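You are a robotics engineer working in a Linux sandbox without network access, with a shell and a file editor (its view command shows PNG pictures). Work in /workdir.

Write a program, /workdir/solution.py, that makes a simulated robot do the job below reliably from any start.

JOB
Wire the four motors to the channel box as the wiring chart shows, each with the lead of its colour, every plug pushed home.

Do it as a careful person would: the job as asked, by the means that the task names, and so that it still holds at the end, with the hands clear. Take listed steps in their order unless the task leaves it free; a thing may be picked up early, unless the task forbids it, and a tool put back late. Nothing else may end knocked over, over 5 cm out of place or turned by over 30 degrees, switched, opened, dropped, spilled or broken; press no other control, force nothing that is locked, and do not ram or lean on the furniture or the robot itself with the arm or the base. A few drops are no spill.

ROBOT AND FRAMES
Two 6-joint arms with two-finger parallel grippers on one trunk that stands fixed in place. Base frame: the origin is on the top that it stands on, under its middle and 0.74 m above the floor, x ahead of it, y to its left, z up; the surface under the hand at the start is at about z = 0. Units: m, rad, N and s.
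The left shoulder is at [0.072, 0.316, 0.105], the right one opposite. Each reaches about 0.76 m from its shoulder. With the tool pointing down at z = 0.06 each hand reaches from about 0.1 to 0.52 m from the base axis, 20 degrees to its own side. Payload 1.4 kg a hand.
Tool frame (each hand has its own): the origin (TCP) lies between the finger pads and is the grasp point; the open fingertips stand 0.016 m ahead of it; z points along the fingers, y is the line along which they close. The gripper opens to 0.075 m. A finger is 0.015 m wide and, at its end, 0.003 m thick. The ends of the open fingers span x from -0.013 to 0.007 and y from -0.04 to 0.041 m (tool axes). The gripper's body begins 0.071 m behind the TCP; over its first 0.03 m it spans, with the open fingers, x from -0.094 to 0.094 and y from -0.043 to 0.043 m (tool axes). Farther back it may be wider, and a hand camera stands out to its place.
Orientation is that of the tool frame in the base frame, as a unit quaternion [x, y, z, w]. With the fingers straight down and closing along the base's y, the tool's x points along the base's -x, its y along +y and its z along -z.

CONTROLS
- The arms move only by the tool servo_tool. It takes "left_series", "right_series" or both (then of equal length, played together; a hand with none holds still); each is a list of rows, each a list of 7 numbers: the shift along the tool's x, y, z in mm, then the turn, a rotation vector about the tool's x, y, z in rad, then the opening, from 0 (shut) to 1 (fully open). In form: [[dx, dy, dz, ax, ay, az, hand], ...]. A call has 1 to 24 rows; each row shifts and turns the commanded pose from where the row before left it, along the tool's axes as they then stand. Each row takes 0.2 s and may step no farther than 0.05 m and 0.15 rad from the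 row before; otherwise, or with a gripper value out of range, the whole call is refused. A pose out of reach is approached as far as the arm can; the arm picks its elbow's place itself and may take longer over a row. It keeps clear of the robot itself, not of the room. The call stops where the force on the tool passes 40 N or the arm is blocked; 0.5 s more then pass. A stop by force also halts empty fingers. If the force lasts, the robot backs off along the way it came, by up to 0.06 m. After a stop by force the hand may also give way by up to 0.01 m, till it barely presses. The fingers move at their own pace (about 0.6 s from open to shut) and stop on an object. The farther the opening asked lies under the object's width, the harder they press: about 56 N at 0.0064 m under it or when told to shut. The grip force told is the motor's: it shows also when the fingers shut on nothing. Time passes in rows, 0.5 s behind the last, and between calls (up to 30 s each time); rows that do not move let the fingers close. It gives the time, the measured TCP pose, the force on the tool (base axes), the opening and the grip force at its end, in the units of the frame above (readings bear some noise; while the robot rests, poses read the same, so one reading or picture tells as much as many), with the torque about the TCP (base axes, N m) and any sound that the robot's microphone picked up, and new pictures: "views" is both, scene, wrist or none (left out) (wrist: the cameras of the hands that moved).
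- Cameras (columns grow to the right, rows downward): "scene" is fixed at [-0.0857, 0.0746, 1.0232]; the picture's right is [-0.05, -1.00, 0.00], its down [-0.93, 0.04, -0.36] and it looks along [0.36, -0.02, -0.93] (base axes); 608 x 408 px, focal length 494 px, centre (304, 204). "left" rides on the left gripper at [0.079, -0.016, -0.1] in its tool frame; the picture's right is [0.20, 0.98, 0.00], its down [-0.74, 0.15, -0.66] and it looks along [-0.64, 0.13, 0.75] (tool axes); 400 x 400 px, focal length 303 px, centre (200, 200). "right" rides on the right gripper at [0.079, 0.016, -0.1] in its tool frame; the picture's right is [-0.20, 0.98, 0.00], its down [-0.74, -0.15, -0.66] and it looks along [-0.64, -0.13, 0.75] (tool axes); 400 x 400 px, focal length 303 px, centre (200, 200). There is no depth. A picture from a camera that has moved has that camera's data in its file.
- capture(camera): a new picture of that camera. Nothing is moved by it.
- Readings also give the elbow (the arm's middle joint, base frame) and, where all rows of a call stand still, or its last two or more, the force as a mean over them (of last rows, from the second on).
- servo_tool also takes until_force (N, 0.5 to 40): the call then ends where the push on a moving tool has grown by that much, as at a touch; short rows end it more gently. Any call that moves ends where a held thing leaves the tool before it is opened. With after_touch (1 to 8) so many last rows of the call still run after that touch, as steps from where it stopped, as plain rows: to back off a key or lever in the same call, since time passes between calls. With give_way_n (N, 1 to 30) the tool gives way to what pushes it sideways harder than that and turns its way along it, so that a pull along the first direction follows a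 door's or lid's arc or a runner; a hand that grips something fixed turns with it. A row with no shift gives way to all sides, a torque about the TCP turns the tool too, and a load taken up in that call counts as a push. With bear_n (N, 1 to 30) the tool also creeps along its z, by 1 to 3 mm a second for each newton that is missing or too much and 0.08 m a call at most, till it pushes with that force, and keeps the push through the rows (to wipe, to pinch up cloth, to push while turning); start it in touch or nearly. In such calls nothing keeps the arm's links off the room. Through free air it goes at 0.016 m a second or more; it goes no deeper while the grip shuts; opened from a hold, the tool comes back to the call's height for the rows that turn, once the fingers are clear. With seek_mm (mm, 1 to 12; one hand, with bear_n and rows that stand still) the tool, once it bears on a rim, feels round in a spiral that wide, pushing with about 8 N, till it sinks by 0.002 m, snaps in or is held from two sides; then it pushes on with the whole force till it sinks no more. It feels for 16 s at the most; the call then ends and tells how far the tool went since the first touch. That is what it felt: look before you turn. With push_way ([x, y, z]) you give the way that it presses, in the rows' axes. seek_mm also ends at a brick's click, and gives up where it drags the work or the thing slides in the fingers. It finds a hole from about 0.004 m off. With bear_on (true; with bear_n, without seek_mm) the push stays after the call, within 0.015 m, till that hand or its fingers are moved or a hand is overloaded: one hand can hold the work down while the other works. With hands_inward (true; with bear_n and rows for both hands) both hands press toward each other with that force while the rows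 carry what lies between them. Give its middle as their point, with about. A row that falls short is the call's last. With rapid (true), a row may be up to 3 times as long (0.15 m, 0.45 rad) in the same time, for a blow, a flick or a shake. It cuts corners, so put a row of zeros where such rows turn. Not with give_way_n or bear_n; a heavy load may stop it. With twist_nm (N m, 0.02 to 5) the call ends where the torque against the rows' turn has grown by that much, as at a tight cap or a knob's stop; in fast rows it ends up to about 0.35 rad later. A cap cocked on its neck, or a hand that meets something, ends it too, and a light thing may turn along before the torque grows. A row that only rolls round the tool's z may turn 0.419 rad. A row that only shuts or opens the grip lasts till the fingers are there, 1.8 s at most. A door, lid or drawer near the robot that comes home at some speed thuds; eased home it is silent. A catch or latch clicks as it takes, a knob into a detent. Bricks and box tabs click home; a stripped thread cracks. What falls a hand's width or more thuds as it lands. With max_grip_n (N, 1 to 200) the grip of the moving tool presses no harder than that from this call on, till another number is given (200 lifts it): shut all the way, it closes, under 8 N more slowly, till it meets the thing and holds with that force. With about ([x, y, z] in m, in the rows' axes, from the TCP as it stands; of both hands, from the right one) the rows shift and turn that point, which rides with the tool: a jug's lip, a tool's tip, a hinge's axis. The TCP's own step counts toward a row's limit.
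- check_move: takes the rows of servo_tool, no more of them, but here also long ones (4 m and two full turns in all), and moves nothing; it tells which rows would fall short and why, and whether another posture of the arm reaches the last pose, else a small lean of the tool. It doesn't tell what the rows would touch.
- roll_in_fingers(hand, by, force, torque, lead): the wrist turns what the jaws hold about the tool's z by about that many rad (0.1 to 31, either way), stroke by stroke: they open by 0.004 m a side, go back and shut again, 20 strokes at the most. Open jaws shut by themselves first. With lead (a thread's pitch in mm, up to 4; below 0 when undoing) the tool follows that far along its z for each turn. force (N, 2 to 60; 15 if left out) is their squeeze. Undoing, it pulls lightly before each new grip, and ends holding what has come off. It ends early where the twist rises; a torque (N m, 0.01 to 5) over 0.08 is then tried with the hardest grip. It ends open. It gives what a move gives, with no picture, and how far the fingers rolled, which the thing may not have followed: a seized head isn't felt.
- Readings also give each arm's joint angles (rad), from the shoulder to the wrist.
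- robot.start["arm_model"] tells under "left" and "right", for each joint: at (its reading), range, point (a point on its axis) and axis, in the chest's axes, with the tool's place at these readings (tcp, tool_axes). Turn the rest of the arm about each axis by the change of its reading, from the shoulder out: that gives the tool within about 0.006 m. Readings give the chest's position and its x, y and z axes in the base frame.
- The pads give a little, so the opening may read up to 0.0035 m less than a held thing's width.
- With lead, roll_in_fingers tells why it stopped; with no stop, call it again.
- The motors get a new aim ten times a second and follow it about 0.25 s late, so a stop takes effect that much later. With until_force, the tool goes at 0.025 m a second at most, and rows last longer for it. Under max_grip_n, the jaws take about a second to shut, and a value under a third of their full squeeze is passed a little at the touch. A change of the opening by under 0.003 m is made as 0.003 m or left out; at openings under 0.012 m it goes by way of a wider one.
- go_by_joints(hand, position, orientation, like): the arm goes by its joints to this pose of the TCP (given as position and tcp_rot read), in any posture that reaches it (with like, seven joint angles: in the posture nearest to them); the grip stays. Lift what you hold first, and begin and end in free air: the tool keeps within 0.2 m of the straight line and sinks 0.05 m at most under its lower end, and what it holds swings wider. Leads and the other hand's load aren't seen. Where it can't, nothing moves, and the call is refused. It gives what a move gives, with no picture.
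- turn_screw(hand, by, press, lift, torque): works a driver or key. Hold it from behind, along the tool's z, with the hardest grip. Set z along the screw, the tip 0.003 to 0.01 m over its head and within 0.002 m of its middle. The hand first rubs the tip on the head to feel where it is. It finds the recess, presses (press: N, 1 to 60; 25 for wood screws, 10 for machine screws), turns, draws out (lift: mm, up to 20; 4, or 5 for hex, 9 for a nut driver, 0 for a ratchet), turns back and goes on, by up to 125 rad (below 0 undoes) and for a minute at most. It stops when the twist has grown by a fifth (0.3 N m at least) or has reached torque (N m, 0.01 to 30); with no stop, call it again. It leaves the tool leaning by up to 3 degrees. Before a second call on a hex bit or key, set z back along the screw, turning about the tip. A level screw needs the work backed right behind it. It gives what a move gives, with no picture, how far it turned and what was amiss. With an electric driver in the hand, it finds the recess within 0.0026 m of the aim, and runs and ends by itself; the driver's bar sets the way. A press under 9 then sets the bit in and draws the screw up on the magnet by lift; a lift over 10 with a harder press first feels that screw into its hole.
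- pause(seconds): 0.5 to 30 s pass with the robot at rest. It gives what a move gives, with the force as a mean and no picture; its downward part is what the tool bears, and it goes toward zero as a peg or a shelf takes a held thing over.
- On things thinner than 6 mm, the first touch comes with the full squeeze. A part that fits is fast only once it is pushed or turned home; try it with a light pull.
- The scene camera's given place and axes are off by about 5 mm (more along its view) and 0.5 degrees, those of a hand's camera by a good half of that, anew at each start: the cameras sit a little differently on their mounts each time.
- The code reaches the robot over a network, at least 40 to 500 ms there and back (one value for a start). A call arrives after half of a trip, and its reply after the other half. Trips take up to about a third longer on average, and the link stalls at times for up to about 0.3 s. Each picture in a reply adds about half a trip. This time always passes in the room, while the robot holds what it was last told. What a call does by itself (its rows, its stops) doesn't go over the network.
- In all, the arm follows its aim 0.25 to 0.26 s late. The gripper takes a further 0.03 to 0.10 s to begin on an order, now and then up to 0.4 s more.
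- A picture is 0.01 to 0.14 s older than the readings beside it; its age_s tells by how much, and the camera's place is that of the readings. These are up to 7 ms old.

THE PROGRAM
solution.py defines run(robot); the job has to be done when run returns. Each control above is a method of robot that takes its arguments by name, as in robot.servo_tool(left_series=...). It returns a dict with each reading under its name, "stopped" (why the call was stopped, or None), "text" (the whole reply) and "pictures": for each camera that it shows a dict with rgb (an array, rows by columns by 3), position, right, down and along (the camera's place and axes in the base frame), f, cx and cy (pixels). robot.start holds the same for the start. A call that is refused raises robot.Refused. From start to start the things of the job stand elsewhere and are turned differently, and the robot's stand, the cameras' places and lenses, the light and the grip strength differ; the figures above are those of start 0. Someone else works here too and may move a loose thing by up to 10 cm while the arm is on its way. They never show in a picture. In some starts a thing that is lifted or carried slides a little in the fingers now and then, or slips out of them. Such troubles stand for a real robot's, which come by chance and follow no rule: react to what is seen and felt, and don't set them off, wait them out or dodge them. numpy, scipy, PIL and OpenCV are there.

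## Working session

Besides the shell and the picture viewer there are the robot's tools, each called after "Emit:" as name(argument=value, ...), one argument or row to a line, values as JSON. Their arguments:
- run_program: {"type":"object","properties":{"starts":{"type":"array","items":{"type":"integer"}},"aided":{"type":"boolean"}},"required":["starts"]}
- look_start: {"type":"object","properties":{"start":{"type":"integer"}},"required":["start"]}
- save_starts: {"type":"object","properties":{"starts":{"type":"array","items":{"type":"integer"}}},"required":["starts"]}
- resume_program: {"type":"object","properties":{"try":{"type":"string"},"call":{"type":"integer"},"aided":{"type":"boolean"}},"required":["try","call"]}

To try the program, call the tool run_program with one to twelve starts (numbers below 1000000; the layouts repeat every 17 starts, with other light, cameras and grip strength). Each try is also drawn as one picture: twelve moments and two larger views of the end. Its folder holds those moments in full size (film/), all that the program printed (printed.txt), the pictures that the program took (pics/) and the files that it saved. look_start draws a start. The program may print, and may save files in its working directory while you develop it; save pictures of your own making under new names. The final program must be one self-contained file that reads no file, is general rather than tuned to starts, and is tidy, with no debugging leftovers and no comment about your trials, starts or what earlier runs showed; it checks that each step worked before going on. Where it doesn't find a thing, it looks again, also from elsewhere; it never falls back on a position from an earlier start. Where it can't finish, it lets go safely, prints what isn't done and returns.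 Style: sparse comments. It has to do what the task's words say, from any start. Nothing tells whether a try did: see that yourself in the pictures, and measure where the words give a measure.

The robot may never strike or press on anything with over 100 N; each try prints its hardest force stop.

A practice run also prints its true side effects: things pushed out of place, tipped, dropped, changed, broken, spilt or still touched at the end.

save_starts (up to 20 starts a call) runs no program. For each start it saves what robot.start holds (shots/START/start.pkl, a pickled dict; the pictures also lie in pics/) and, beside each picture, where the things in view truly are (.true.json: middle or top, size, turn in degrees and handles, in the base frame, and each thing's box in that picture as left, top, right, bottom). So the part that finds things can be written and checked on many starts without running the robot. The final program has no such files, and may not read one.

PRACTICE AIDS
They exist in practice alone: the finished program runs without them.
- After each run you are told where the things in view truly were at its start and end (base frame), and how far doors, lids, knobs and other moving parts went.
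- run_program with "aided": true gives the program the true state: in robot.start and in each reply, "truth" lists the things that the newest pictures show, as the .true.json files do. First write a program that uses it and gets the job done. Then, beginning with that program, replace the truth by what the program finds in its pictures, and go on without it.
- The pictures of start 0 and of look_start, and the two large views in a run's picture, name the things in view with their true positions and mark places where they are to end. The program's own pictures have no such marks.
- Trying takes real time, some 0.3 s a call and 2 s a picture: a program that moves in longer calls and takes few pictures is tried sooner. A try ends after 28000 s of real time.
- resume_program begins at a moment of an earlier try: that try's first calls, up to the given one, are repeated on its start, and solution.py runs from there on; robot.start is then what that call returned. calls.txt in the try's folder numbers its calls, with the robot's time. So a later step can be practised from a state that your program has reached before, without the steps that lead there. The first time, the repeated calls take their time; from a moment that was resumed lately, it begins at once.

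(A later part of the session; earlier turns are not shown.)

```bash
cd /workdir; cat src/a_head.py src/b_arm.py
```

```text
"""Wires the motors of a test rig to its channel box as the wiring chart shows."""
import copy
import itertools

import cv2
import numpy as np
from scipy.linalg import block_diag
from scipy.ndimage import map_coordinates
from scipy.spatial.transform import Rotation

HANDS = ("left", "right")
UP = np.array([0.0, 0.0, 1.0])


class Setback(Exception):
    """A step did not work out; the job may go on after a fresh look."""


def rot(v):
    angle = np.linalg.norm(v)
    if angle < 1e-12:
        return np.eye(3)
    x, y, z = np.asarray(v) / angle
    k = np.array([[0, -z, y], [z, 0, -x], [-y, x, 0]])
    return np.eye(3) + np.sin(angle) * k + (1 - np.cos(angle)) * k @ k


def rotvec(R):
    return Rotation.from_matrix(R).as_rotvec()


def wrap(angle):
    return (angle + np.pi) % (2 * np.pi) - np.pi


def frame(p=(0, 0, 0), R=None):
    T = np.eye(4)
    T[:3, 3] = p
    if R is not None:
        T[:3, :3] = R
    return T


def inverse(T):
    return frame(-T[:3, :3].T @ T[:3, 3], T[:3, :3].T)


def apply(T, points):
    return np.asarray(points) @ T[:3, :3].T + T[:3, 3]


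def flat(x, y, z, yaw):
    return frame((x, y, z), rot(UP * yaw))


def tool_pose(p, yaw, pitch):
    """Fingers down, leaning by pitch toward the heading yaw; the camera looks that way too."""
    return frame(p, rot(UP * yaw) @ rot([0, np.pi - pitch, 0]))


def shifted(T, by):
    return frame(T[:3, 3] + by, T[:3, :3])


def heading(T):
    return np.arctan2(-T[0, 1], T[1, 1])


# ---------------------------------------------------------------- arms

class Kinematics:
    JOINTS = [0, 1, 3, 4, 5, 6]

    def __init__(self, start, hand):
        model, chest = start["arm_model"][hand], np.array(start["chest position"])
        self.rest, self.limits, points, axes = (
            np.array(model[key])[self.JOINTS] for key in ("at", "range", "point", "axis"))
        self.points = points + chest
        self.axes = axes / np.linalg.norm(axes, axis=1)[:, None]
        self.tool = frame(model["tcp"] + chest, Rotation.from_matrix(np.transpose(model["tool_axes"])).as_matrix())
        self.base = self.points[0]

    def chain(self, q):
        """The tool's pose and the joints' points and axes."""
        R, t, points, axes = np.eye(3), np.zeros(3), [], []
        for point, axis, turn in zip(self.points, self.axes, q - self.rest):
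            points.append(R @ point + t)
            axes.append(R @ axis)
            R = R @ rot(axis * turn)
            t = points[-1] - R @ point
        return frame(t, R) @ self.tool, np.array(points), np.array(axes)

    def pose(self, q):
        return self.chain(q)[0]

    def jacobian(self, q):
        T, points, axes = self.chain(q)
        return T, np.vstack([np.cross(axes, T[:3, 3] - points).T, axes.T])

    def solve(self, goal, seed=None):
        if seed is None:
            out = goal[:3, 3] - 0.18 * goal[:3, 2] - self.base
            bearing = np.arctan2(out[1], out[0])
            seed = [bearing * self.axes[0, 2], 0.3, 1.6, 1.1, 1.57, 0.0]
            roll = self.chain(np.array(seed))[2][5, 2]
            seed[5] = wrap(heading(goal) - bearing) * np.sign(roll)
        q, weight = np.array(seed), np.repeat([1, 0.2], 3)
        for _ in range(25):
            T, J = self.jacobian(q)
            error = weight * np.r_[goal[:3, 3] - T[:3, 3], rotvec(goal[:3, :3] @ T[:3, :3].T)]
            if np.linalg.norm(error) < 2e-5:
                return q
            J *= weight[:, None]
            step = np.linalg.solve(J.T @ J + 1e-5 * np.eye(6), J.T @ error)
            q = q + step * min(1, 0.5 / np.abs(step).max())
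        return None

    def margin(self, q):
        """How far the joints are from their limits and the elbow from being stretched."""
        if q is None:
            return -1.0
        return min((q - self.limits[:, 0]).min(), (self.limits[:, 1] - q).min(), (q[2] - 0.3) / 3)


class Arm:
    """Steers one arm by its joints, making up for their friction and for the offsets of their readings."""
    STIFFNESS = np.array([80, 80, 80, 13, 10, 10.0])
    FRICTION = np.array([8, 18, 20, 21, 17, 13]) * 1e-3

    def __init__(self, robot, hand):
        self.robot, self.hand = robot, hand
        self.kin = Kinematics(robot.start, hand)
        self.offset = np.zeros(6)
        self.band = np.array([-self.FRICTION, self.FRICTION])
        self.opening, self.sounds = 1.0, []
        self.take(robot.start)
        self.command, self.aim, self.adrift = self.read_pose, self.q, True

    def take(self, reply):
        hand = self.hand
        angles = np.array(reply[hand + "_joint angles"])[Kinematics.JOINTS]
        self.read_pose = frame(reply[hand + "_position"], self.kin.pose(angles)[:3, :3])
        refined = self.kin.solve(self.read_pose, angles)
        self.q = angles if refined is None else refined
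        self.gap = reply[hand + "_finger_gap"]
        self.reply = reply
        if reply.get("heard"):
            self.sounds.append(str(reply["heard"]))

    @property
    def pose(self):
        return self.kin.pose(self.q + self.offset)

    def joints_for(self, goal, seed=None):
        q = self.kin.solve(goal, None if seed is None else seed + self.offset)
        return None if q is None else q - self.offset

    def send(self, aims, rest=2, **options):
        """Plays joint aims as rows; False if the robot stopped or fell short on the way."""
        rows = []
        for aim in aims:
            goal = self.kin.pose(aim)
            shift, turn = goal[:3, 3] - self.command[:3, 3], rotvec(self.command[:3, :3].T @ goal[:3, :3])
            count = int(max(np.linalg.norm(shift) / 0.045, np.linalg.norm(turn) / 0.14)) + 1
            for k in range(count):
                R = self.command[:3, :3] @ rot(turn * k / count)
                rows.append(np.r_[R.T @ shift * 1000 / count, turn / count, self.opening].tolist())
            self.command, self.aim = goal, aim
        rows += [[0.0] * 6 + [self.opening]] * rest
        for k in range(0, len(rows), 24):
            self.take(self.robot.servo_tool(**{self.hand + "_series": rows[k:k + 24]}, **options))
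            if self.reply["stopped"] or "out of reach" in self.reply["text"]:
                self.command, self.aim, self.adrift = self.read_pose, self.q, True
                return False
        return True

    def anchor(self):
        """Rows are relative, so after a stop one absolute move tells the commanded pose again."""
        if self.adrift:
            self.take(self.robot.go_by_joints(
                hand=self.hand, position=self.command[:3, 3].tolist(), like=self.reply[self.hand + "_joint angles"],
                orientation=Rotation.from_matrix(self.command[:3, :3]).as_quat().tolist()))
            self.adrift = False

    def follow(self, path, rest=2, learn=True):
        """Runs through joint readings, with each aim led ahead by the joint's friction."""
        path = np.array([self.q, *path])
        speed = np.diff(path, axis=0)
        way = np.clip(np.vstack([speed, speed[-1:]]) * len(speed) / 0.002, -1, 1)
        aims = path + self.band.mean(0) + way * (self.band[1] - self.band[0]) / 2
        before = self.q
        if not self.send(aims, rest):
            return False
        lag = aims[-1] - self.q
        if learn and rest >= 2:
            for side, sign in enumerate((-1, 1)):
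                moved = (sign * way[-1] >= 1) & (sign * (self.q - before) > 0.004) & (abs(lag) < 0.06)
                self.band[side, moved] += 0.4 * (lag - self.band[side])[moved]
        return True

    def line(self, start, goal, seed, step=0.035):
        """Joint readings along a straight line, or None where it leaves the arm's range."""
        end = self.joints_for(goal)
        if self.kin.margin(end) < 0.03:
            return None
        joints = self.kin.chain(end)[2][:, 2] * (end - seed)
        swing = np.sign(self.kin.axes[0, 2]) * (end - seed)[0] + joints[5]
        swing += wrap(heading(goal) - heading(start) - swing)
        lean = rotvec(start[:3, :3].T @ rot(-UP * swing) @ goal[:3, :3])
        shift = goal[:3, 3] - start[:3, 3]
        count = int(max(np.linalg.norm(shift) / step, (abs(swing) + np.linalg.norm(lean)) / 0.12)) + 1
        path = [seed]
        for t in np.arange(1, count + 1) / count:
            R = rot(UP * swing * t) @ start[:3, :3] @ rot(lean * t)
            path.append(self.joints_for(frame(start[:3, 3] + shift * t, R), path[-1]))
            if self.kin.margin(path[-1]) < 0.03 or np.abs(path[-1] - path[-2]).max() > 0.45:
                return None
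        return path[1:]

    def move(self, goal, step=0.035, **options):
        path = self.line(self.pose, goal, self.q, step)
        if path is None:
            raise Setback("a pose is out of reach")
        if not self.follow(path, **options):
            raise Setback("the arm was stopped")

    def set_opening(self, opening):
        self.opening = opening
        self.send([], rest=2)
```

```bash
cd /workdir; cat src/g_job.py
```

```text
# ---------------------------------------------------------------- the job

class Job:
    ROUNDS = 40

    def __init__(self, robot):
        self.robot = robot
        arms = {hand: Arm(robot, hand) for hand in HANDS}
        self.rig = Rig(arms)
        self.hands = [Hand(arms[hand], self.rig) for hand in HANDS]
        self.wiring, self.tried, self.spots = None, [], [-0.09, 0.26, 0.1, -0.23, 0.4, -0.34]
        self.checked, self.pressed, self.empty_searches = set(), set(), 0
        self.buried, self.lifts = {}, dict.fromkeys(COLOURS, 2)

    def use(self, hand):
        for other in self.hands:
            if other is not hand:
                other.park()
        return hand

    def view(self, x, y, z, yaw, pitch, rig=None):
        return (self.rig.pose if rig is None else rig) @ tool_pose((x, y, z), np.radians(yaw), np.radians(pitch))

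    def nearest_first(self, y):
        return sorted(self.hands, key=lambda hand: -hand.side * y)

    def pictures_of_table(self):
        for hand in self.hands:
            hand.park()
        yield Picture(self.robot.capture(camera="scene")["pictures"]["scene"])
        for yaw, hand in itertools.product((-20, 15, -50), self.hands):
            pose = tool_pose((0.24, 0.24 * hand.side, 0.18), np.radians(yaw) * hand.side, np.radians(22))
            yield self.use(hand).look_from(pose)

    def find_rig(self):
        for picture in self.pictures_of_table():
            for x, y, _ in self.rig.guesses(picture)[:1]:
                for hand, (aside, yaw, height) in itertools.product(self.nearest_first(y), ((0.1, -20, 0.13), (0, 0, 0.15))):
                    pose = self.view(-0.13, aside * hand.side, height, yaw * hand.side, 28, frame((x, y, 0)))
                    if hand.gets_to(pose) and self.rig.find(hand.arm, self.use(hand).look_from(pose)):
                        return
        raise Setback("the rig was not found")

    def calibrate(self, hand):
        """Looks at the rig from several sides, which tells the offsets of this arm's joints."""
        good = 0
        for x, y, z, yaw in ((-0.13, 0.12, 0.12, -20), (-0.08, 0.2, 0.09, -55), (-0.08, 0.1, 0.09, 35),
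                             (-0.1, 0.15, 0.1, 0), (-0.13, 0.25, 0.12, -35), (-0.15, 0.2, 0.14, -10)):
            pose = self.view(x, y * hand.side, z, yaw * hand.side, 30)
            if good < 3 and hand.gets_to(pose):
                picture = self.use(hand).look_from(pose)
                good += self.rig.measure(hand.arm, picture, *((20, 20) if good else (45, 60)), 0.7)
        if good < 2:
            self.rig.lost = True
            raise Setback(f"the {hand.arm.hand} hand does not see the rig")
        hand.calibrated = True

    def read_wiring(self):
        for x, y, pitch in itertools.product((-0.1, -0.15), (0, 0.08, -0.08), (52, 44)):
            pose = self.view(x, y, 0.22, 0, pitch)
            hand = next((hand for hand in self.nearest_first(self.rig.place[1] + 0.05) if hand.gets_to(pose)), None)
            self.wiring = hand and read_chart(self.use(hand).look_from(pose))
            if self.wiring:
                return
        raise Setback("the chart could not be read")

    def prepare(self):
        if self.rig.lost:
            self.find_rig()
        for hand in sorted(self.hands, key=lambda hand: hand.parked):
            if not hand.calibrated:
                self.calibrate(hand)
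            if not self.wiring:
                self.read_wiring()
                note('wiring', self.wiring, self.rig.place)

    def open_sockets(self, colour):
        return [socket for socket in self.wiring[colour] if socket not in self.rig.taken]

    def on_table(self, points):
        x, y, _ = apply(inverse(self.rig.pose), points).T
        beside = (abs(y) > 0.26) & (x < 0.05)
        feet = np.min([np.linalg.norm(points[:, :2] - hand.arm.kin.base[:2], axis=1) for hand in self.hands], 0)
        return ((x < -0.012) | beside) & (points[:, 0] > 0.08) & (feet > 0.07)

    def survey(self, spot, round_=0, depth=None):
        """A picture of the table in front of the rig, around a place along it."""
        middle = np.array([depth or 0.055 - self.rig.place[0] / 2, spot])
        yaws = (80, -80, 60, -60, 30, -30, 0)[::-1 if round_ else 1]
        hands = sorted(self.hands, key=lambda hand: hand.parked)
        for yaw, (back, pitch), hand in itertools.product(yaws, ((0.08, 17), (0.04, 3)), hands):
            x, y = middle - back * np.array([np.cos(np.radians(yaw)), np.sin(np.radians(yaw))])
            pose = self.view(x, y, 0.13, yaw, pitch)
            if hand.gets_to(pose):
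                picture = self.use(hand).look_from(pose)
                self.rig.measure(hand.arm, picture, 12, 10, 0.7)
                return picture
        return None

    def staging(self, colour, plug, socket, things):
        """A hand, a grasp and a place that bring a plug within reach of a hand that serves the socket."""
        takers = [hand for hand in self.hands if hand.can_serve(socket)]
        givers = [(hand, style) for style in Hand.STYLES for hand in self.hands if hand.can_grasp(plug, style)]
        givers.sort(key=lambda giver: self.failures(plug, giver))
        anchors = [apply(self.rig.pose, self.rig.socket(name)) for name in self.wiring[colour] if name in self.rig.taken]
        places = []
        for x, y, yaw in itertools.product(np.arange(-0.19, -0.06, 0.03), np.arange(-5, 6) * 0.03, np.arange(-4, 5) * 0.45):
            place = self.rig.pose @ flat(x, self.along(plug) + y, 0, yaw)
            step, back = place[:3, 3] - plug[:3, 3], wrap(bearing(plug) - bearing(place))
            if (np.linalg.norm(step) > 0.025 and abs(back) < 1.8
                    and all(np.linalg.norm(place[:3, 3] - anchor) < 0.3 for anchor in anchors)):
                cost = (np.linalg.norm(step) - 0.4 * step @ place[:3, 0] + 0.04 * abs(yaw) + 5 * crowding(place, *things)
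                        + 0.6 * len(anchors) * abs(self.along(place) - Rig.SOCKETS[socket]))
                places.append((cost, place, back))
        places.sort(key=lambda entry: entry[0])
        # The cord turns a released plug most of the way back.
        for spring, (hand, style) in itertools.product((0.7, 0.35, 0.0), givers):
            for _, place, back in places:
                results = [place @ flat(0, 0, 0, turn) for turn in (spring * back + 0.1, spring * back - 0.1, 0)]
                if (all(hand.reaches(level(place, height) @ grasp_pose(*style[:2])) for height in (0.04, 0))
                        and any(all(taker.can_grasp(result) for result in results) for taker in takers)):
                    return hand, style, place
        return None

    def along(self, pose):
        return apply(inverse(self.rig.pose), pose[:3, 3])[1]

    def span(self, colour):
        return sorted(Rig.SOCKETS[name] for name in self.wiring[colour])

    def inner_lead(self, colour):
        """The lead whose sockets both lie between this one's, or None."""
        low, high = self.span(colour)
        return next((other for other in COLOURS if all(low < y < high for y in self.span(other))), None)

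    def is_buried(self, colour, plug):
        """Whether a loose lead lies where the loop of the lead that it is to span comes to lie."""
        inner = self.inner_lead(colour)
        if inner is None or len(self.open_sockets(colour)) < 2 or not self.lifts[colour]:
            return False
        low, high = self.span(inner)
        return low - 0.045 < self.along(plug) < high + 0.045

    def tangle_risk(self, colour, plug, socket, mates):
        """Rates a move by how it would lay the cord: over its own other end, or before empty sockets."""
        low, high = self.span(colour)
        if len(self.open_sockets(colour)) == 1:
            empty = [y for name, y in Rig.SOCKETS.items() if name not in self.rig.taken and name != socket]
            return 0.4 * (any(low < y < high for y in empty) and all(abs(self.along(plug) - y) > 0.07 for y in empty))
        to_right, risk = Rig.SOCKETS[socket] == low, 0.0
        for mate in mates:
            mate_side, goal_side = apply(inverse(plug), [mate[:3, 3], apply(self.rig.pose, self.rig.socket(socket))])[:, 1]
            risk += 1.5 * ((mate_side > 0) != to_right) + 0.7 * (mate_side * goal_side > 0)
        return risk if mates else 0.3 + 0.02 * (not to_right)

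    def failures(self, plug, grasp=None):
        """How often a plug was gone for in vain where it lies, in all or with one grasp."""
        return sum(np.linalg.norm(plug[:3, 3] - place) < 0.015 and grasp in (None, used) for place, used in self.tried)

    def moves(self, picture):
        """What could be done with the plugs in a picture, the most promising first; without a hand, it is a relay."""
        found = []
        for colour in COLOURS:
            plugs = find_plugs(picture, colour, self.on_table) if self.open_sockets(colour) else []
            if plugs and self.is_buried(colour, max(plugs, key=lambda plug: plug[0, 3])):
                self.buried[colour] = plugs
                continue
            for plug, socket in itertools.product(plugs, self.open_sockets(colour)):
                things = clutter(picture, [plug])
                cost = (40 * min(crowding(plug, *things), 0.03) - 4 * max(end[0, 3] for end in plugs) + self.failures(plug)
                        + self.tangle_risk(colour, plug, socket, [end for end in plugs if end is not plug]))
                hands = [hand for hand in self.hands if hand.can_serve(socket) and hand.can_grasp(plug)]
                note('option', colour, socket, plug[:3, 3] * 1000, np.degrees(bearing(plug)), crowding(plug, *things) * 1000, [h.arm.hand for h in hands], cost)
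                for hand in hands:
                    stretch = abs(hand.arm.kin.base[1] - hand.before(socket, 0)[1, 3])
                    found.append((cost + 0.05 * stretch + 0.5 * self.failures(plug, (hand, Hand.STYLES[0])),
                                  colour, plug, socket, hand, things))
                found.append((cost + (0.8 if hands else 0.1), colour, plug, socket, None, things))
        return [entry[1:] for entry in sorted(found, key=lambda entry: entry[0])]

    def drag(self, spot, ways):
        """Pinches a cord at a spot and leads it along the first way, a list of shifts, that a hand can go."""
        for way, style, hand in itertools.product(ways, sorted(Hand.STYLES, key=lambda style: style[1]), self.hands):
            grasp = hand.grasp_for(spot, style)
            if grasp is None:
                continue
            stops = [shifted(level(spot) @ grasp, shift) for shift in (np.zeros(3), *way)]
            if all(hand.reaches(stop) for stop in stops) and hand.gets_to(shifted(stops[0], 0.03 * UP)):
                self.tried.append((spot[:3, 3], None))
                note('do', 'tug', hand.arm.hand, Hand.STYLES.index(style), *[stop[:3, 3] * 1000 for stop in stops])
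                self.use(hand).tug(stops)
                return True
        return False

    def pull_out(self, cord):
        """Drags a plug toward the open table by its cord; False if no hand gets at that either."""
        for spot in sorted(cord, key=self.failures):
            offs = [(back, apply(inverse(self.rig.pose) @ spot, (-back, 0, 0))[0] - x)
                    for back in (0.06, 0.03) for x in (-0.12, -0.09, -0.15)]
            if self.drag(spot, [[-back * spot[:3, 0] - np.clip(off, -0.1, 0.1) * self.rig.pose[:3, 0]] for back, off in offs]):
                return True
        return False

    def lift_out(self, colour):
        """Lifts a lead by its bend from under the inner lead's loop and lays it down beside that."""
        ends = frame(np.mean([plug[:3, 3] for plug in self.buried[colour]], 0), level(self.buried[colour][0])[:3, :3])
        self.lifts[colour] -= 1
        picture = self.survey(self.along(ends @ frame((-0.17, 0, 0))), 1 - self.lifts[colour])
        bend = picture and find_bend(picture, colour, ends)
        if bend is None:
            raise Setback(f"the bend of the {colour} lead does not lie free")
        side = 1 if self.along(bend) > self.along(ends) else -1
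        edge = self.span(self.inner_lead(colour))[side > 0]
        ways = [apply(self.rig.pose, [(x, edge + side * y, z) for y, z in ((peel, 0.21), (0.08, 0.21), (last, 0))]) - bend[:3, 3]
                for last, peel, x in itertools.product((0.28, 0.25), (-0.03, 0.01, 0.05, 0.08), (-0.12, -0.09))]
        if not self.drag(bend, ways):
            raise Setback(f"the bend of the {colour} lead is out of reach")
        self.lifts[colour] = 0
        self.spots.insert(0, edge + side * 0.1)

    def options(self, spot, round_):
        """A picture around a spot and the moves in it; a lead is begun only after a look for both its plugs."""
        picture = self.survey(spot, round_)
        moves = self.moves(picture) if picture else []
        for colour, plug, *_ in moves[:1]:
            if len(self.open_sockets(colour)) == 2 and all(move[1] is plug for move in moves if move[0] == colour):
                closer = self.survey(self.along(plug) - 0.02, round_, apply(inverse(self.rig.pose), plug[:3, 3])[0])
                if closer and (found := self.moves(closer)):
                    return closer, found
        return picture, moves

    def advance(self):
        """Finds a loose plug and puts it into its socket, or else nearer to the hand that can."""
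        cords = []
        for round_, spot in itertools.product(range(2), list(self.spots)):
            for colour in filter(self.lifts.get, self.buried):
                if not self.open_sockets(self.inner_lead(colour)):
                    return self.lift_out(colour)
            picture, moves = self.options(spot, round_)
            for colour, plug, socket, hand, things in moves:
                move = (hand, Hand.STYLES[0], None) if hand else self.staging(colour, plug, socket, things)
                if not move or self.failures(plug) > 3:
                    cords.append(trace_cord(picture, colour, level(plug)))
                    continue
                hand, style, place = move
                self.spots.insert(0, self.spots.pop(self.spots.index(spot)))
                self.tried.append((plug[:3, 3], (hand, style)))
                note('do', colour, socket, hand.arm.hand, plug[:2, 3] * 1000, np.degrees(bearing(plug)), *([] if place is None else [Hand.STYLES.index(style), 'to', place[:2, 3] * 1000, np.degrees(bearing(place))]))
                self.use(hand).pick(colour, plug, style)
                return hand.insert(socket) if place is None else hand.put_down(place)
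        for colour in filter(self.lifts.get, self.buried):
            return self.lift_out(colour)
        if not any(self.pull_out(cord) for cord in sorted(cords, key=len, reverse=True)):
            self.empty_searches += 1
            self.rig.lost, self.tried = True, []
            raise Setback("no loose plug was found within reach")

    def colour_for(self, socket):
        return next(colour for colour in COLOURS if socket in self.wiring[colour])

    def protrusion(self, picture, socket):
        """How far the plug of the right colour stands out from its seat; None if the picture shows none there."""
        seat = self.rig.pose @ self.rig.seat(socket)
        home, loose = (plug_outline(picture, self.colour_for(socket), seat @ frame((-out, 0, 0)),
                                    (0.002, 0.0005, 0.0005, 0.15, 0.04, 0.04), 1.5).refine((4, 3, 2, 2)) for out in (0, 0.005))
        fit = loose if loose.share > home.share + 0.08 else home
        note('seat', fit, socket, (inverse(seat) @ fit.pose)[:3, 3] * 1000, home.share, loose.share)
        return -(inverse(seat) @ fit.pose)[0, 3] if fit.share > 0.6 and fit.seen > 40 else None

    def inspect(self):
        """Looks whether each plug that was put in is still home; one that hangs loose is pushed again."""
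        outs = {}
        for (x, aside, yaw, pitch), y in itertools.product(
                ((-0.05, 0, 0, 12), (-0.07, 0.05, -30, 20), (-0.07, -0.05, 30, 20), (-0.09, 0.02, 0, 30)), (0.167, 0, -0.167)):
            near = [socket for socket in self.rig.taken - self.home(outs) if abs(Rig.SOCKETS[socket] - y) < 0.07]
            pose = self.view(x, y + aside, 0.1, yaw, pitch)
            hand = next((hand for hand in self.nearest_first(pose[1, 3]) if hand.gets_to(pose)), None)
            if not near or not hand:
                continue
            picture = self.use(hand).look_from(pose)
            rig_view = copy.copy(picture)
            if self.rig.measure(hand.arm, rig_view, 12, 10, 0.5):
                picture.pose = rig_view.pose
                found = {socket: self.protrusion(picture, socket) for socket in near}
                outs.update({socket: out for socket, out in found.items() if out is not None})
        note('inspect', self.rig.taken - set(outs), set(outs) - self.home(outs))
        self.rig.taken, self.checked = set(outs), self.home(outs)
        for socket in self.rig.taken - self.checked:
            plug = self.rig.pose @ self.rig.seat(socket) @ frame((-outs[socket], 0, 0))
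            self.use(self.nearest_first(plug[1, 3])[0]).press_home(self.colour_for(socket), plug)
            self.pressed.add(socket)

    def home(self, outs):
        return {socket for socket, out in outs.items() if out < (0.002 if socket in self.pressed else 0.0012)}

    def heard_pop(self):
        sounds = [sound for hand in self.hands for sound in hand.arm.sounds]
        for hand in self.hands:
            hand.arm.sounds = []
        return any("pop" in sound for sound in sounds)

    def recover(self):
        """Lays down whatever a hand still holds and takes the hands out of the way."""
        for hand in sorted(self.hands, key=lambda hand: hand.held is None):
            try:
                if hand.held is not None and hand.grips():
                    plug = inverse(self.rig.pose) @ hand.arm.pose @ hand.held
                    hand.put_down(self.rig.pose @ flat(min(plug[0, 3], -0.08), plug[1, 3], 0, bearing(plug)))
            except Setback:
                pass
            try:
                if hand.held is not None:
                    hand.let_go()
                if hand.arm.adrift:
                    hand.park()
            except (Setback, self.robot.Refused):
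                pass

    def run(self):
        for _ in range(self.ROUNDS):
            if len(self.checked) == len(Rig.SOCKETS) or self.empty_searches == 3:
                break
            try:
                self.prepare()
                if self.heard_pop() or len(self.rig.taken) == len(Rig.SOCKETS):
                    self.inspect()
                else:
                    self.advance()
            except (Setback, self.robot.Refused) as setback:
                note('SETBACK', setback)
                print(f"Setback: {setback}.")
                self.recover()
        for hand in self.hands:
            try:
                hand.park()
            except (Setback, self.robot.Refused) as setback:
                print(f"The {hand.arm.hand} hand could not be parked: {setback}.")
        empty = [socket for socket in Rig.SOCKETS if socket not in self.rig.taken]
        unsure = [socket for socket in Rig.SOCKETS if socket not in self.checked]
        if empty:
            print("Not done: no plug is in " + ", ".join(empty) + ".")
        elif unsure:
            print("Not done: the plug was not seen home in " + ", ".join(unsure) + ".")
        else:
            print("All eight plugs are home.")


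def run(robot):
    Job(robot).run()
```

```bash
cd /workdir; cat src/f_hand.py
```

```text
# ---------------------------------------------------------------- what a hand does

def bearing(plug):
    return np.arctan2(plug[1, 0], plug[0, 0])


def level(plug, table=0.0):
    return flat(plug[0, 3], plug[1, 3], table + Plug.HALF[2], bearing(plug))


def grasp_pose(turn, pitch):
    """The tool's pose in a plug's frame, with the fingertips as low as the plug's underside."""
    height = 0.0167 * np.cos(pitch) + 0.0057 * np.sin(pitch) - Plug.HALF[2]
    return flat(0, 0, 0, turn) @ tool_pose((-0.025 * np.sin(pitch), 0, height), 0, pitch)


class Hand:
    # Turn, pitch and most twist of the hand on a plug. Only the first suits a socket; the others lay a plug elsewhere.
    STYLES = ((0, np.pi / 6, 0.3), (np.pi, np.pi / 6, 0.3), (0, 0.1, 0.6), (np.pi, 0.1, 0.6))
    GRASP = grasp_pose(*STYLES[0][:2])
    HALF_OPEN = 0.4
    FINGERTIPS = np.array([(0.0057, 0.016, 0.0166), (0.0057, -0.016, 0.0166)])
    SHAPE = np.vstack([*finger_parts(0.03), corners((-0.055, -0.058, -0.1), (0.03, 0.058, -0.071)),
                       corners((0.06, -0.035, -0.125), (0.1, 0.035, -0.08)), (0.11, 0, -0.13)])
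    # Points of the left hand, each with the distance that the robot keeps between it and the arm's own upright axis.
    BULGES = np.array([(0.052, -0.022, -0.168, 0.073), (0.104, -0.014, -0.122, 0.062),
                       (-0.003, 0.05, -0.045, 0.086), (-0.003, -0.05, -0.045, 0.086)])
    FIRM, SLID = (0.0025, 0.0002, 0.0005, 0.01, 0.04, 0.006), (0.005, 0.0002, 0.002, 0.01, 0.15, 0.006)
    STANDOFF = 0.0045
    PUSHES = (4, 7, 10, 13, 15, 17, 18, 19, 20, 21, 22)

    def __init__(self, arm, rig):
        self.arm, self.rig, self.camera = arm, rig, HandCamera(arm, arm.robot.start)
        self.side = np.sign(arm.kin.base[1])
        out = np.radians(40) * (self.side > 0)
        self.rest = tool_pose(arm.kin.base * [1, 1, 0] + apply(flat(0, 0, 0.18, out), (0.24, 0, 0)), out, 0.35)
        self.parked, self.calibrated, self.table = False, False, 0.002
        self.held, self.gripped, self.colour = None, None, None

    def clear(self, pose):
        """Whether the hand stays off the rig, the chart behind it and the robot's own feet."""
        points, (x, y, _) = apply(pose, self.SHAPE), self.arm.kin.base
        bulges = apply(pose, self.BULGES[:, :3] * [1, self.side, 1])
        if ((np.linalg.norm(bulges[:, :2] - (x, y), axis=1) < self.BULGES[:, 3]).any()
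                or any(np.linalg.norm(points[:, :2] - foot, axis=1).min() < 0.06 for foot in ((0, 0), (x, -y)))):
            return False
        if not self.rig.known:
            return True
        x, y, z = apply(inverse(self.rig.pose), points).T
        on_rig = (abs(y) < 0.255) & ((x > -0.003) & (z < 0.058) | (x > 0.025) & (z < 0.1))
        return not (on_rig | (x > 0.08 + 0.3 * z)).any()

    def reaches(self, pose, margin=0.08):
        return self.clear(pose) and self.arm.kin.margin(self.arm.joints_for(pose)) > margin

    def grasp_for(self, plug, style=STYLES[0], margin=0.09):
        """A grasp of a lying plug that the arm reaches, or None. The closing fingers take out its twist."""
        turn, pitch, most = style
        for twist in sorted(np.arange(-most, most + 0.01, 0.15), key=abs):
            grasp = grasp_pose(turn + twist, pitch)
            if all(self.reaches(level(plug, height) @ grasp, margin) for height in (0, 0.045)):
                return grasp
        return None

    def can_grasp(self, plug, style=STYLES[0]):
        return self.grasp_for(plug, style) is not None

    def before(self, socket, gap, held=None, aside=(0, 0)):
        """The tool's pose that puts the held plug's tip this far before a socket."""
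        plug = self.rig.pose @ frame(self.rig.socket(socket) - Plug.TIP + [-gap, *aside])
        return plug @ (self.GRASP if held is None else inverse(held))

    def can_serve(self, socket):
        return all(self.reaches(shifted(self.before(socket, gap), height * UP), margin)
                   for gap, height, margin in ((-0.009, 0, 0.14), (-0.009, 0.035, 0.09), (0.03, 0.03, 0.09)))

    def leg(self, start, end, seed, step):
        """Joint readings from start to end, on a straight line or else by the joints; None if something is in the way."""
        arm, last = self.arm, self.arm.joints_for(end)
        paths = [arm.line(start, end, seed, step)]
        if arm.kin.margin(last) > 0.03:
            paths.append(list(np.linspace(seed, last, int(abs(last - seed).max() / (2.5 * step)) + 2)[1:]))
        for path in filter(None, paths):
            poses = [arm.kin.pose(q + arm.offset) for q in path[1:-1]]
            if all(self.clear(pose) and pose[2, 3] > min(start[2, 3], end[2, 3]) - 0.02 for pose in poses):
                return path
        return None

    def route(self, stops, step):
        path = [self.arm.q]
        for start, end in zip(stops, stops[1:]):
            leg = [] if np.allclose(start, end) else self.leg(start, end, path[-1], step)
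            if leg is None:
                return None
            path += leg
        return path[1:]

    def way_to(self, goal, height=0.1, step=0.035):
        """A route up, across and down, or None; if need be the hand turns or swings round further out."""
        arm, base = self.arm, self.arm.kin.base
        ends = [self.raised(pose, height) for pose in (arm.pose, goal)]
        detours = [[]]
        for share in (1, 0.5, 0):
            out = (ends[1] * share + ends[0] * (1 - share))[:3, 3] - base
            place = apply(flat(base[0], base[1], height + 0.01, np.arctan2(out[1], out[0])), (0.24, 0, 0))
            detours.append([frame(place, end[:3, :3]) for end in ends])
        wide, last = arm.joints_for(self.rest), arm.joints_for(goal)
        if last is not None:
            detours.append([arm.kin.pose(np.r_[q[0], wide[1:5], q[5]] + arm.offset) for q in (arm.q, last)])
        paths = (self.route([arm.pose, ends[0], *detour, ends[1], goal], step) for detour in detours)
        return next((path for path in paths if path is not None), None)

    def gets_to(self, pose):
        return self.reaches(pose) and self.way_to(pose) is not None

    def travel(self, goal, height=0.1, step=0.035):
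        path = self.way_to(goal, height, step)
        if path is None:
            raise Setback("no free way was found")
        self.parked = False
        if path and not self.arm.follow(path):
            raise Setback("the arm was stopped on its way")

    def raised(self, pose, height):
        """The pose lifted to a height, or as near to it as the arm can."""
        for rise in np.arange(height - pose[2, 3], 0, -0.015):
            if self.reaches(shifted(pose, rise * UP), 0.04):
                return shifted(pose, rise * UP)
        return pose

    def park(self):
        if self.parked:
            return
        arm = self.arm
        try:
            self.travel(self.rest, 0.13)
        except Setback:
            up = arm.q - [0, 0.25, 0, 0, 0, 0]
            if not arm.follow([*np.linspace(arm.q, up, 5)[1:], *np.linspace(up, arm.joints_for(self.rest), 25)[1:]]):
                raise
        arm.anchor()
        self.parked = True

    def look_from(self, pose):
        self.arm.opening = 1.0
        self.travel(pose)
        return self.camera.look()

    def touch_down(self, goal):
        """Sinks till the hand is held up; True if that is by the table, whose height is then noted."""
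        arm = self.arm
        arm.move(shifted(goal, 0.002 * UP), 0.005, learn=False)
        down, sunk = np.linalg.solve(arm.kin.jacobian(arm.q + arm.offset)[1], np.r_[-0.003 * UP, 0, 0, 0]), []
        for _ in range(9):
            height = arm.pose[2, 3]
            stopped = not arm.send([arm.aim + down])
            sunk.append(height - arm.pose[2, 3])
            note('touch', arm.pose[2, 3] * 1000, sunk[-1] * 1000)
            if stopped or (len(sunk) > 1 and sunk[-1] < 0.0006 and sum(sunk) < 0.003 * len(sunk) - 0.0035):
                touched = apply(arm.pose, self.FINGERTIPS)[:, 2].min()
                if touched < 0.0095:
                    self.table = max(touched, -0.006)
                return touched < 0.0095
        raise Setback("the table was not felt")

    def aim_at(self, colour, plug, errors, span):
        """Measures a lying plug anew, within the given errors unless it clearly lies otherwise."""
        picture = self.camera.look()
        fit, loose = (plug_outline(picture, colour, plug, spread).search(span, 20).refine((7, 5, 3, 2, 2))
                      for spread in (errors, Plug.LYING))
        fit = loose if loose.share > fit.share + 0.12 else fit
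        note('aim', fit, colour, fit is loose)
        if fit.share < 0.6 or fit.seen < 25:
            raise Setback(f"the {colour} plug is not where it was")
        return fit.pose

    def straddle(self, colour, plug, grasp):
        """Sets the open fingers on the table on both sides of a plug; gives the plug's pose."""
        arm, trim = self.arm, np.zeros(3)
        arm.move(level(plug, 0.02) @ grasp, 0.01)
        plug = self.aim_at(colour, level(plug, self.table), (0.004, 0.004, 0.001, 0.08, 0.05, 0.15), 16)
        for attempt in range(4):
            goal = shifted(level(plug, self.table) @ grasp, trim)
            if attempt:
                arm.move(shifted(arm.pose, 0.008 * UP), 0.005)
                arm.opening = self.HALF_OPEN
                arm.move(shifted(goal, 0.008 * UP), 0.005)
            landed = self.touch_down(goal)
            if landed:
                trim = np.clip(goal[:3, 3] - arm.pose[:3, 3], -0.006, 0.006) * [0.7, 0.7, 0]
            else:
                # A finger stands on a neighbouring plug: sweep that aside.
                note('sweep')
                arm.set_opening(0.8)
            plug = self.aim_at(colour, level(plug, self.table), (0.005, 0.003, 0.0005, 0.08, 0.04, 0.1), 12)
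            miss = inverse(level(plug)) @ arm.pose @ inverse(grasp)
            note('miss', self.table * 1000, miss[:3, 3] * 1000, np.degrees(bearing(miss)), np.degrees(heading(grasp)))
            if landed and abs(miss[0, 3]) < 0.0035 and abs(miss[1, 3]) < 0.005 and abs(bearing(miss)) < 0.2:
                return plug
        raise Setback(f"the fingers could not be set around the {colour} plug")

    def pick(self, colour, plug, style):
        self.arm.opening = self.HALF_OPEN
        self.travel(level(plug, 0.04) @ self.grasp_for(plug, style))
        fit = fit_lying(self.camera.look(), colour, [level(plug)], 30)
        note('plugfit', fit, colour)
        if fit.share < 0.65 or fit.seen < 30:
            raise Setback(f"the {colour} plug is not where it was")
        grasp = self.grasp_for(fit.pose, style, 0.06)
        if grasp is None:
            raise Setback(f"the {colour} plug lies out of this hand's reach")
        self.grip(colour, self.straddle(colour, fit.pose, grasp))

    def grip(self, colour, plug):
        arm = self.arm
        held = inverse(arm.pose) @ plug
        arm.set_opening(0)
        if arm.gap > 0.0128:
            # A cord beside the plug was caught too: grip above it.
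            arm.set_opening(self.HALF_OPEN)
            arm.move(shifted(arm.pose, 0.0045 * UP), 0.003)
            held = inverse(arm.pose) @ plug
            arm.set_opening(0)
        note('gap', arm.gap * 1000)
        if not self.grips():
            self.let_go()
            raise Setback(f"the fingers did not close on the {colour} plug")
        along, across = held[:3, 0] * [1, 0, 1] / np.hypot(held[0, 0], held[2, 0]), [0, np.sign(held[1, 1]), 0]
        self.colour = colour
        self.held = self.gripped = frame(held[:3, 3] * [1, 0, 1], np.transpose([along, across, np.cross(along, across)]))

    def grips(self):
        return 0.009 < self.arm.gap < 0.0128

    def check_grip(self):
        if not self.grips():
            raise Setback(f"the {self.colour} plug slipped out")

    def carry(self, goal):
        self.travel(goal, 0.07, 0.02)
        self.check_grip()

    def put_down(self, plug):
        goal = level(plug) @ inverse(self.held)
        goal = shifted(goal, UP * (self.table - apply(goal, self.FINGERTIPS)[:, 2].min()))
        self.carry(shifted(goal, 0.015 * UP))
        self.touch_down(goal)
        self.let_go()

    def tug(self, stops):
        """Pinches a lying cord with the tool at the first stop and takes it to the others in turn."""
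        arm = self.arm
        arm.opening = self.HALF_OPEN
        self.travel(shifted(stops[0], 0.03 * UP))
        self.touch_down(shifted(stops[0], self.table * UP))
        try:
            arm.set_opening(0)
            for stop in stops:
                note('tug', arm.gap * 1000)
                if not 0.0005 < arm.gap < 0.0045:
                    raise Setback("the fingers did not keep hold of the cord")
                arm.move(shifted(stop, 0.012 * UP), 0.01)
        finally:
            self.let_go()

    def let_go(self):
        arm = self.arm
        arm.set_opening(self.HALF_OPEN)
        self.held = None
        inward = (arm.kin.base - arm.pose[:3, 3]) * [0.02, 0.02, 0]
        for k in range(3):
            path = arm.line(arm.pose, shifted(arm.pose, 0.035 * UP + k * inward), arm.q, 0.012)
            if path and arm.follow(path):
                return

    def measure_plug(self, picture):
        """Corrects where the plug sits in the fingers."""
        view = copy.copy(picture)
        for colour in COLOURS:
            if colour not in ("black", self.colour):
                view.free = view.free * (1 - cv2.dilate(colour_mask(picture, colour).astype(np.uint8), disc(2)))
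        if self.colour == "black":
            holes = [cone((0, Rig.SOCKET_RADIUS)) + self.rig.socket(name) for name in Rig.SOCKETS]
            view.cover(inverse(picture.pose) @ self.rig.pose, holes, 2)
        expected = picture.pose @ inverse(self.camera.mount) @ self.gripped
        firm = plug_outline(view, self.colour, expected, self.FIRM, 1.5).refine((3, 2, 2))
        slid = plug_outline(view, self.colour, expected, self.SLID, 1.5).search(14, 24).refine((4, 3, 2, 2))
        note('held', firm, self.colour)
        note('slid', slid, self.colour)
        if slid.share > max(0.8, firm.share + 0.15) and slid.seen > 0.7 * firm.seen:
            self.held = self.gripped = self.camera.mount @ slid.place(slid.x)
        elif firm.share > 0.55 and firm.seen > 20:
            self.held = self.camera.mount @ firm.place(firm.x)

    def sight(self, span=8):
        """Measures the held plug and the rig in one picture; gives what the arm's own pose then lacks."""
        picture = self.camera.look()
        self.check_grip()
        rig_view = copy.copy(picture)
        rig_view.cover(inverse(self.camera.mount) @ self.held, Plug.PARTS, 4)
        if not self.rig.measure(self.arm, rig_view, span, 8, 0.45):
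            self.rig.lost = True
            raise Setback("the rig is not where it was")
        picture.pose = rig_view.pose
        self.measure_plug(picture)
        return picture.pose @ inverse(self.arm.pose @ self.camera.mount)

    def run_up(self, goal, trim, beyond=0.0):
        """Backs off and comes up to the goal in one go, so that no joint sticks; gives the joints' miss."""
        arm, end = self.arm, self.arm.joints_for(goal)
        if arm.kin.margin(end) < 0.02:
            raise Setback(f"the {self.colour} plug sits askew in the fingers")
        forward = np.linalg.solve(arm.kin.jacobian(end + arm.offset)[1], np.r_[self.rig.pose[:3, 0], 0, 0, 0])
        side = np.where(forward > 0, 1, -1)
        run = side * np.maximum(abs(forward) * 0.011, 0.7 * Arm.FRICTION)
        lead = side * (arm.band[1] - arm.band[0]) / 2
        start, last = end + arm.band.mean(0) - run, end + arm.band.mean(0) + lead + trim
        back = np.where(side * (arm.q - end + run) > 0, -lead, lead)
        aims = [start + back, start + back, start + lead + trim, last - forward * 0.004, last]
        if not arm.send(aims + [last + forward * beyond] * (beyond > 0)):
            raise Setback("the arm was stopped")
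        return end - arm.q

    def tip_error(self, socket, aside, lack):
        """From the held plug's tip to where it is aimed on the socket's mouth, in the rig's axes."""
        tip = apply(inverse(self.rig.pose) @ lack @ self.arm.pose @ self.held, Plug.TIP)
        return self.rig.socket(socket) + [0, *aside] - tip

    def line_up(self, socket, aside, lack):
        """Practises the last stretch till the plug's tip arrives on the socket's axis, then sets it in."""
        trim, errors = np.zeros(6), []
        for attempt in range(7):
            miss = self.run_up(inverse(lack) @ self.before(socket, self.STANDOFF, self.held, aside), trim)
            trim += np.clip(miss, -0.015, 0.015) * 0.7 / (1 + 0.2 * attempt)
            if attempt == 0:
                lack = self.sight()
            note('line', self.tip_error(socket, aside, lack) * 1000)
            errors.append(self.tip_error(socket, aside, lack)[1:])
            if attempt and np.linalg.norm(errors[-1]) < 0.0005 + 0.0001 * attempt:
                break
            if attempt > 3 and np.linalg.norm(np.mean(errors[-3:], 0)) > 0.004:
                raise Setback(f"a cord holds the {self.colour} plug back")
        self.run_up(inverse(lack) @ self.before(socket, self.STANDOFF, self.held, aside), trim, self.STANDOFF + 0.003)
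        note('set', self.tip_error(socket, aside, lack) * 1000)
        return max(0, self.tip_error(socket, aside, lack)[0] + 0.003)

    def push(self, lead=0.0, insist=False):
        """Pushes straight on with rising force, from an aim that is lead ahead; True once the plug has snapped home."""
        arm, way = self.arm, self.rig.pose[:3, 0]
        J = arm.kin.jacobian(arm.q + arm.offset)[1]
        forward, per_newton = np.linalg.solve(J, np.r_[way, 0, 0, 0]), way @ J[:3] / arm.STIFFNESS
        base, origin, heard = arm.aim - forward * lead, arm.pose[:3, 3], len(arm.sounds)
        force, depths = 2, [0.0]

        def press(forces):
            free = arm.send([base + forward * depths[-1] + per_newton * f for f in forces], rest=1)
            depths.append((arm.pose[:3, 3] - origin) @ way)
            return free

        for goal in self.PUSHES:
            free, force = press(np.linspace(force, goal, 3)[1:]), goal
            home = any("snap" in sound for sound in arm.sounds[heard:])
            note('push', force, depths[-1] * 1000, ((arm.pose[:3, 3] - origin) @ self.rig.pose[:3, 1:3]) * 1000)
            beside_hole = force >= 13 and depths[-1] - depths[1] < 0.00032 * force
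            if home or not free or (beside_hole and not insist):
                break
        if free:
            press(np.linspace(force, 0, 5)[1:])
        self.rig.doubt(0.001, 0.003)
        return home

    def insert(self, socket):
        arm = self.arm
        self.carry(shifted(self.before(socket, 0.022, self.held), 0.025 * UP))
        lack = self.sight(20)
        for attempt, aside in enumerate(0.0015 * np.array([(0, 0), (0, 0), (0, 1), (0, -1), (1, 0), (-1, 0)])):
            if not self.reaches(inverse(lack) @ self.before(socket, -0.008, self.held), 0.04):
                raise Setback(f"the {self.colour} plug sits askew in the fingers")
            near = inverse(lack) @ self.before(socket, 0.01, self.held, aside)
            arm.move(frame([*near[:2, 3], max(near[2, 3], arm.pose[2, 3])], near[:3, :3]), 0.008, rest=0)
            arm.move(near, 0.008)
            home = self.push(self.line_up(socket, aside, lack), insist=attempt == 1)
            note('result', socket, aside * 1000, home, self)
            if home:
                self.rig.taken.add(socket)
                return self.let_go()
            arm.move(shifted(arm.pose, -0.026 * self.rig.pose[:3, 0]), 0.004)
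            lack = self.sight()
        raise Setback(f"the {self.colour} plug did not go into socket {socket}")

    def press_home(self, colour, plug):
        """Grips a plug that hangs loose in its socket and pushes it home."""
        self.arm.opening = self.HALF_OPEN
        self.travel(shifted(plug @ self.GRASP, 0.035 * UP))
        for height in (0.02, 0.0):
            picture = self.camera.look()
            lack = np.eye(4)
            if self.rig.measure(self.arm, picture, 12, 8, 0.45):
                lack = picture.pose @ inverse(self.arm.pose @ self.camera.mount)
            self.arm.move(inverse(lack) @ shifted(plug @ self.GRASP, height * UP), 0.005)
        self.grip(colour, inverse(lack) @ plug)
        self.push(insist=True)
        note('pressed', colour)
        self.let_go()
```

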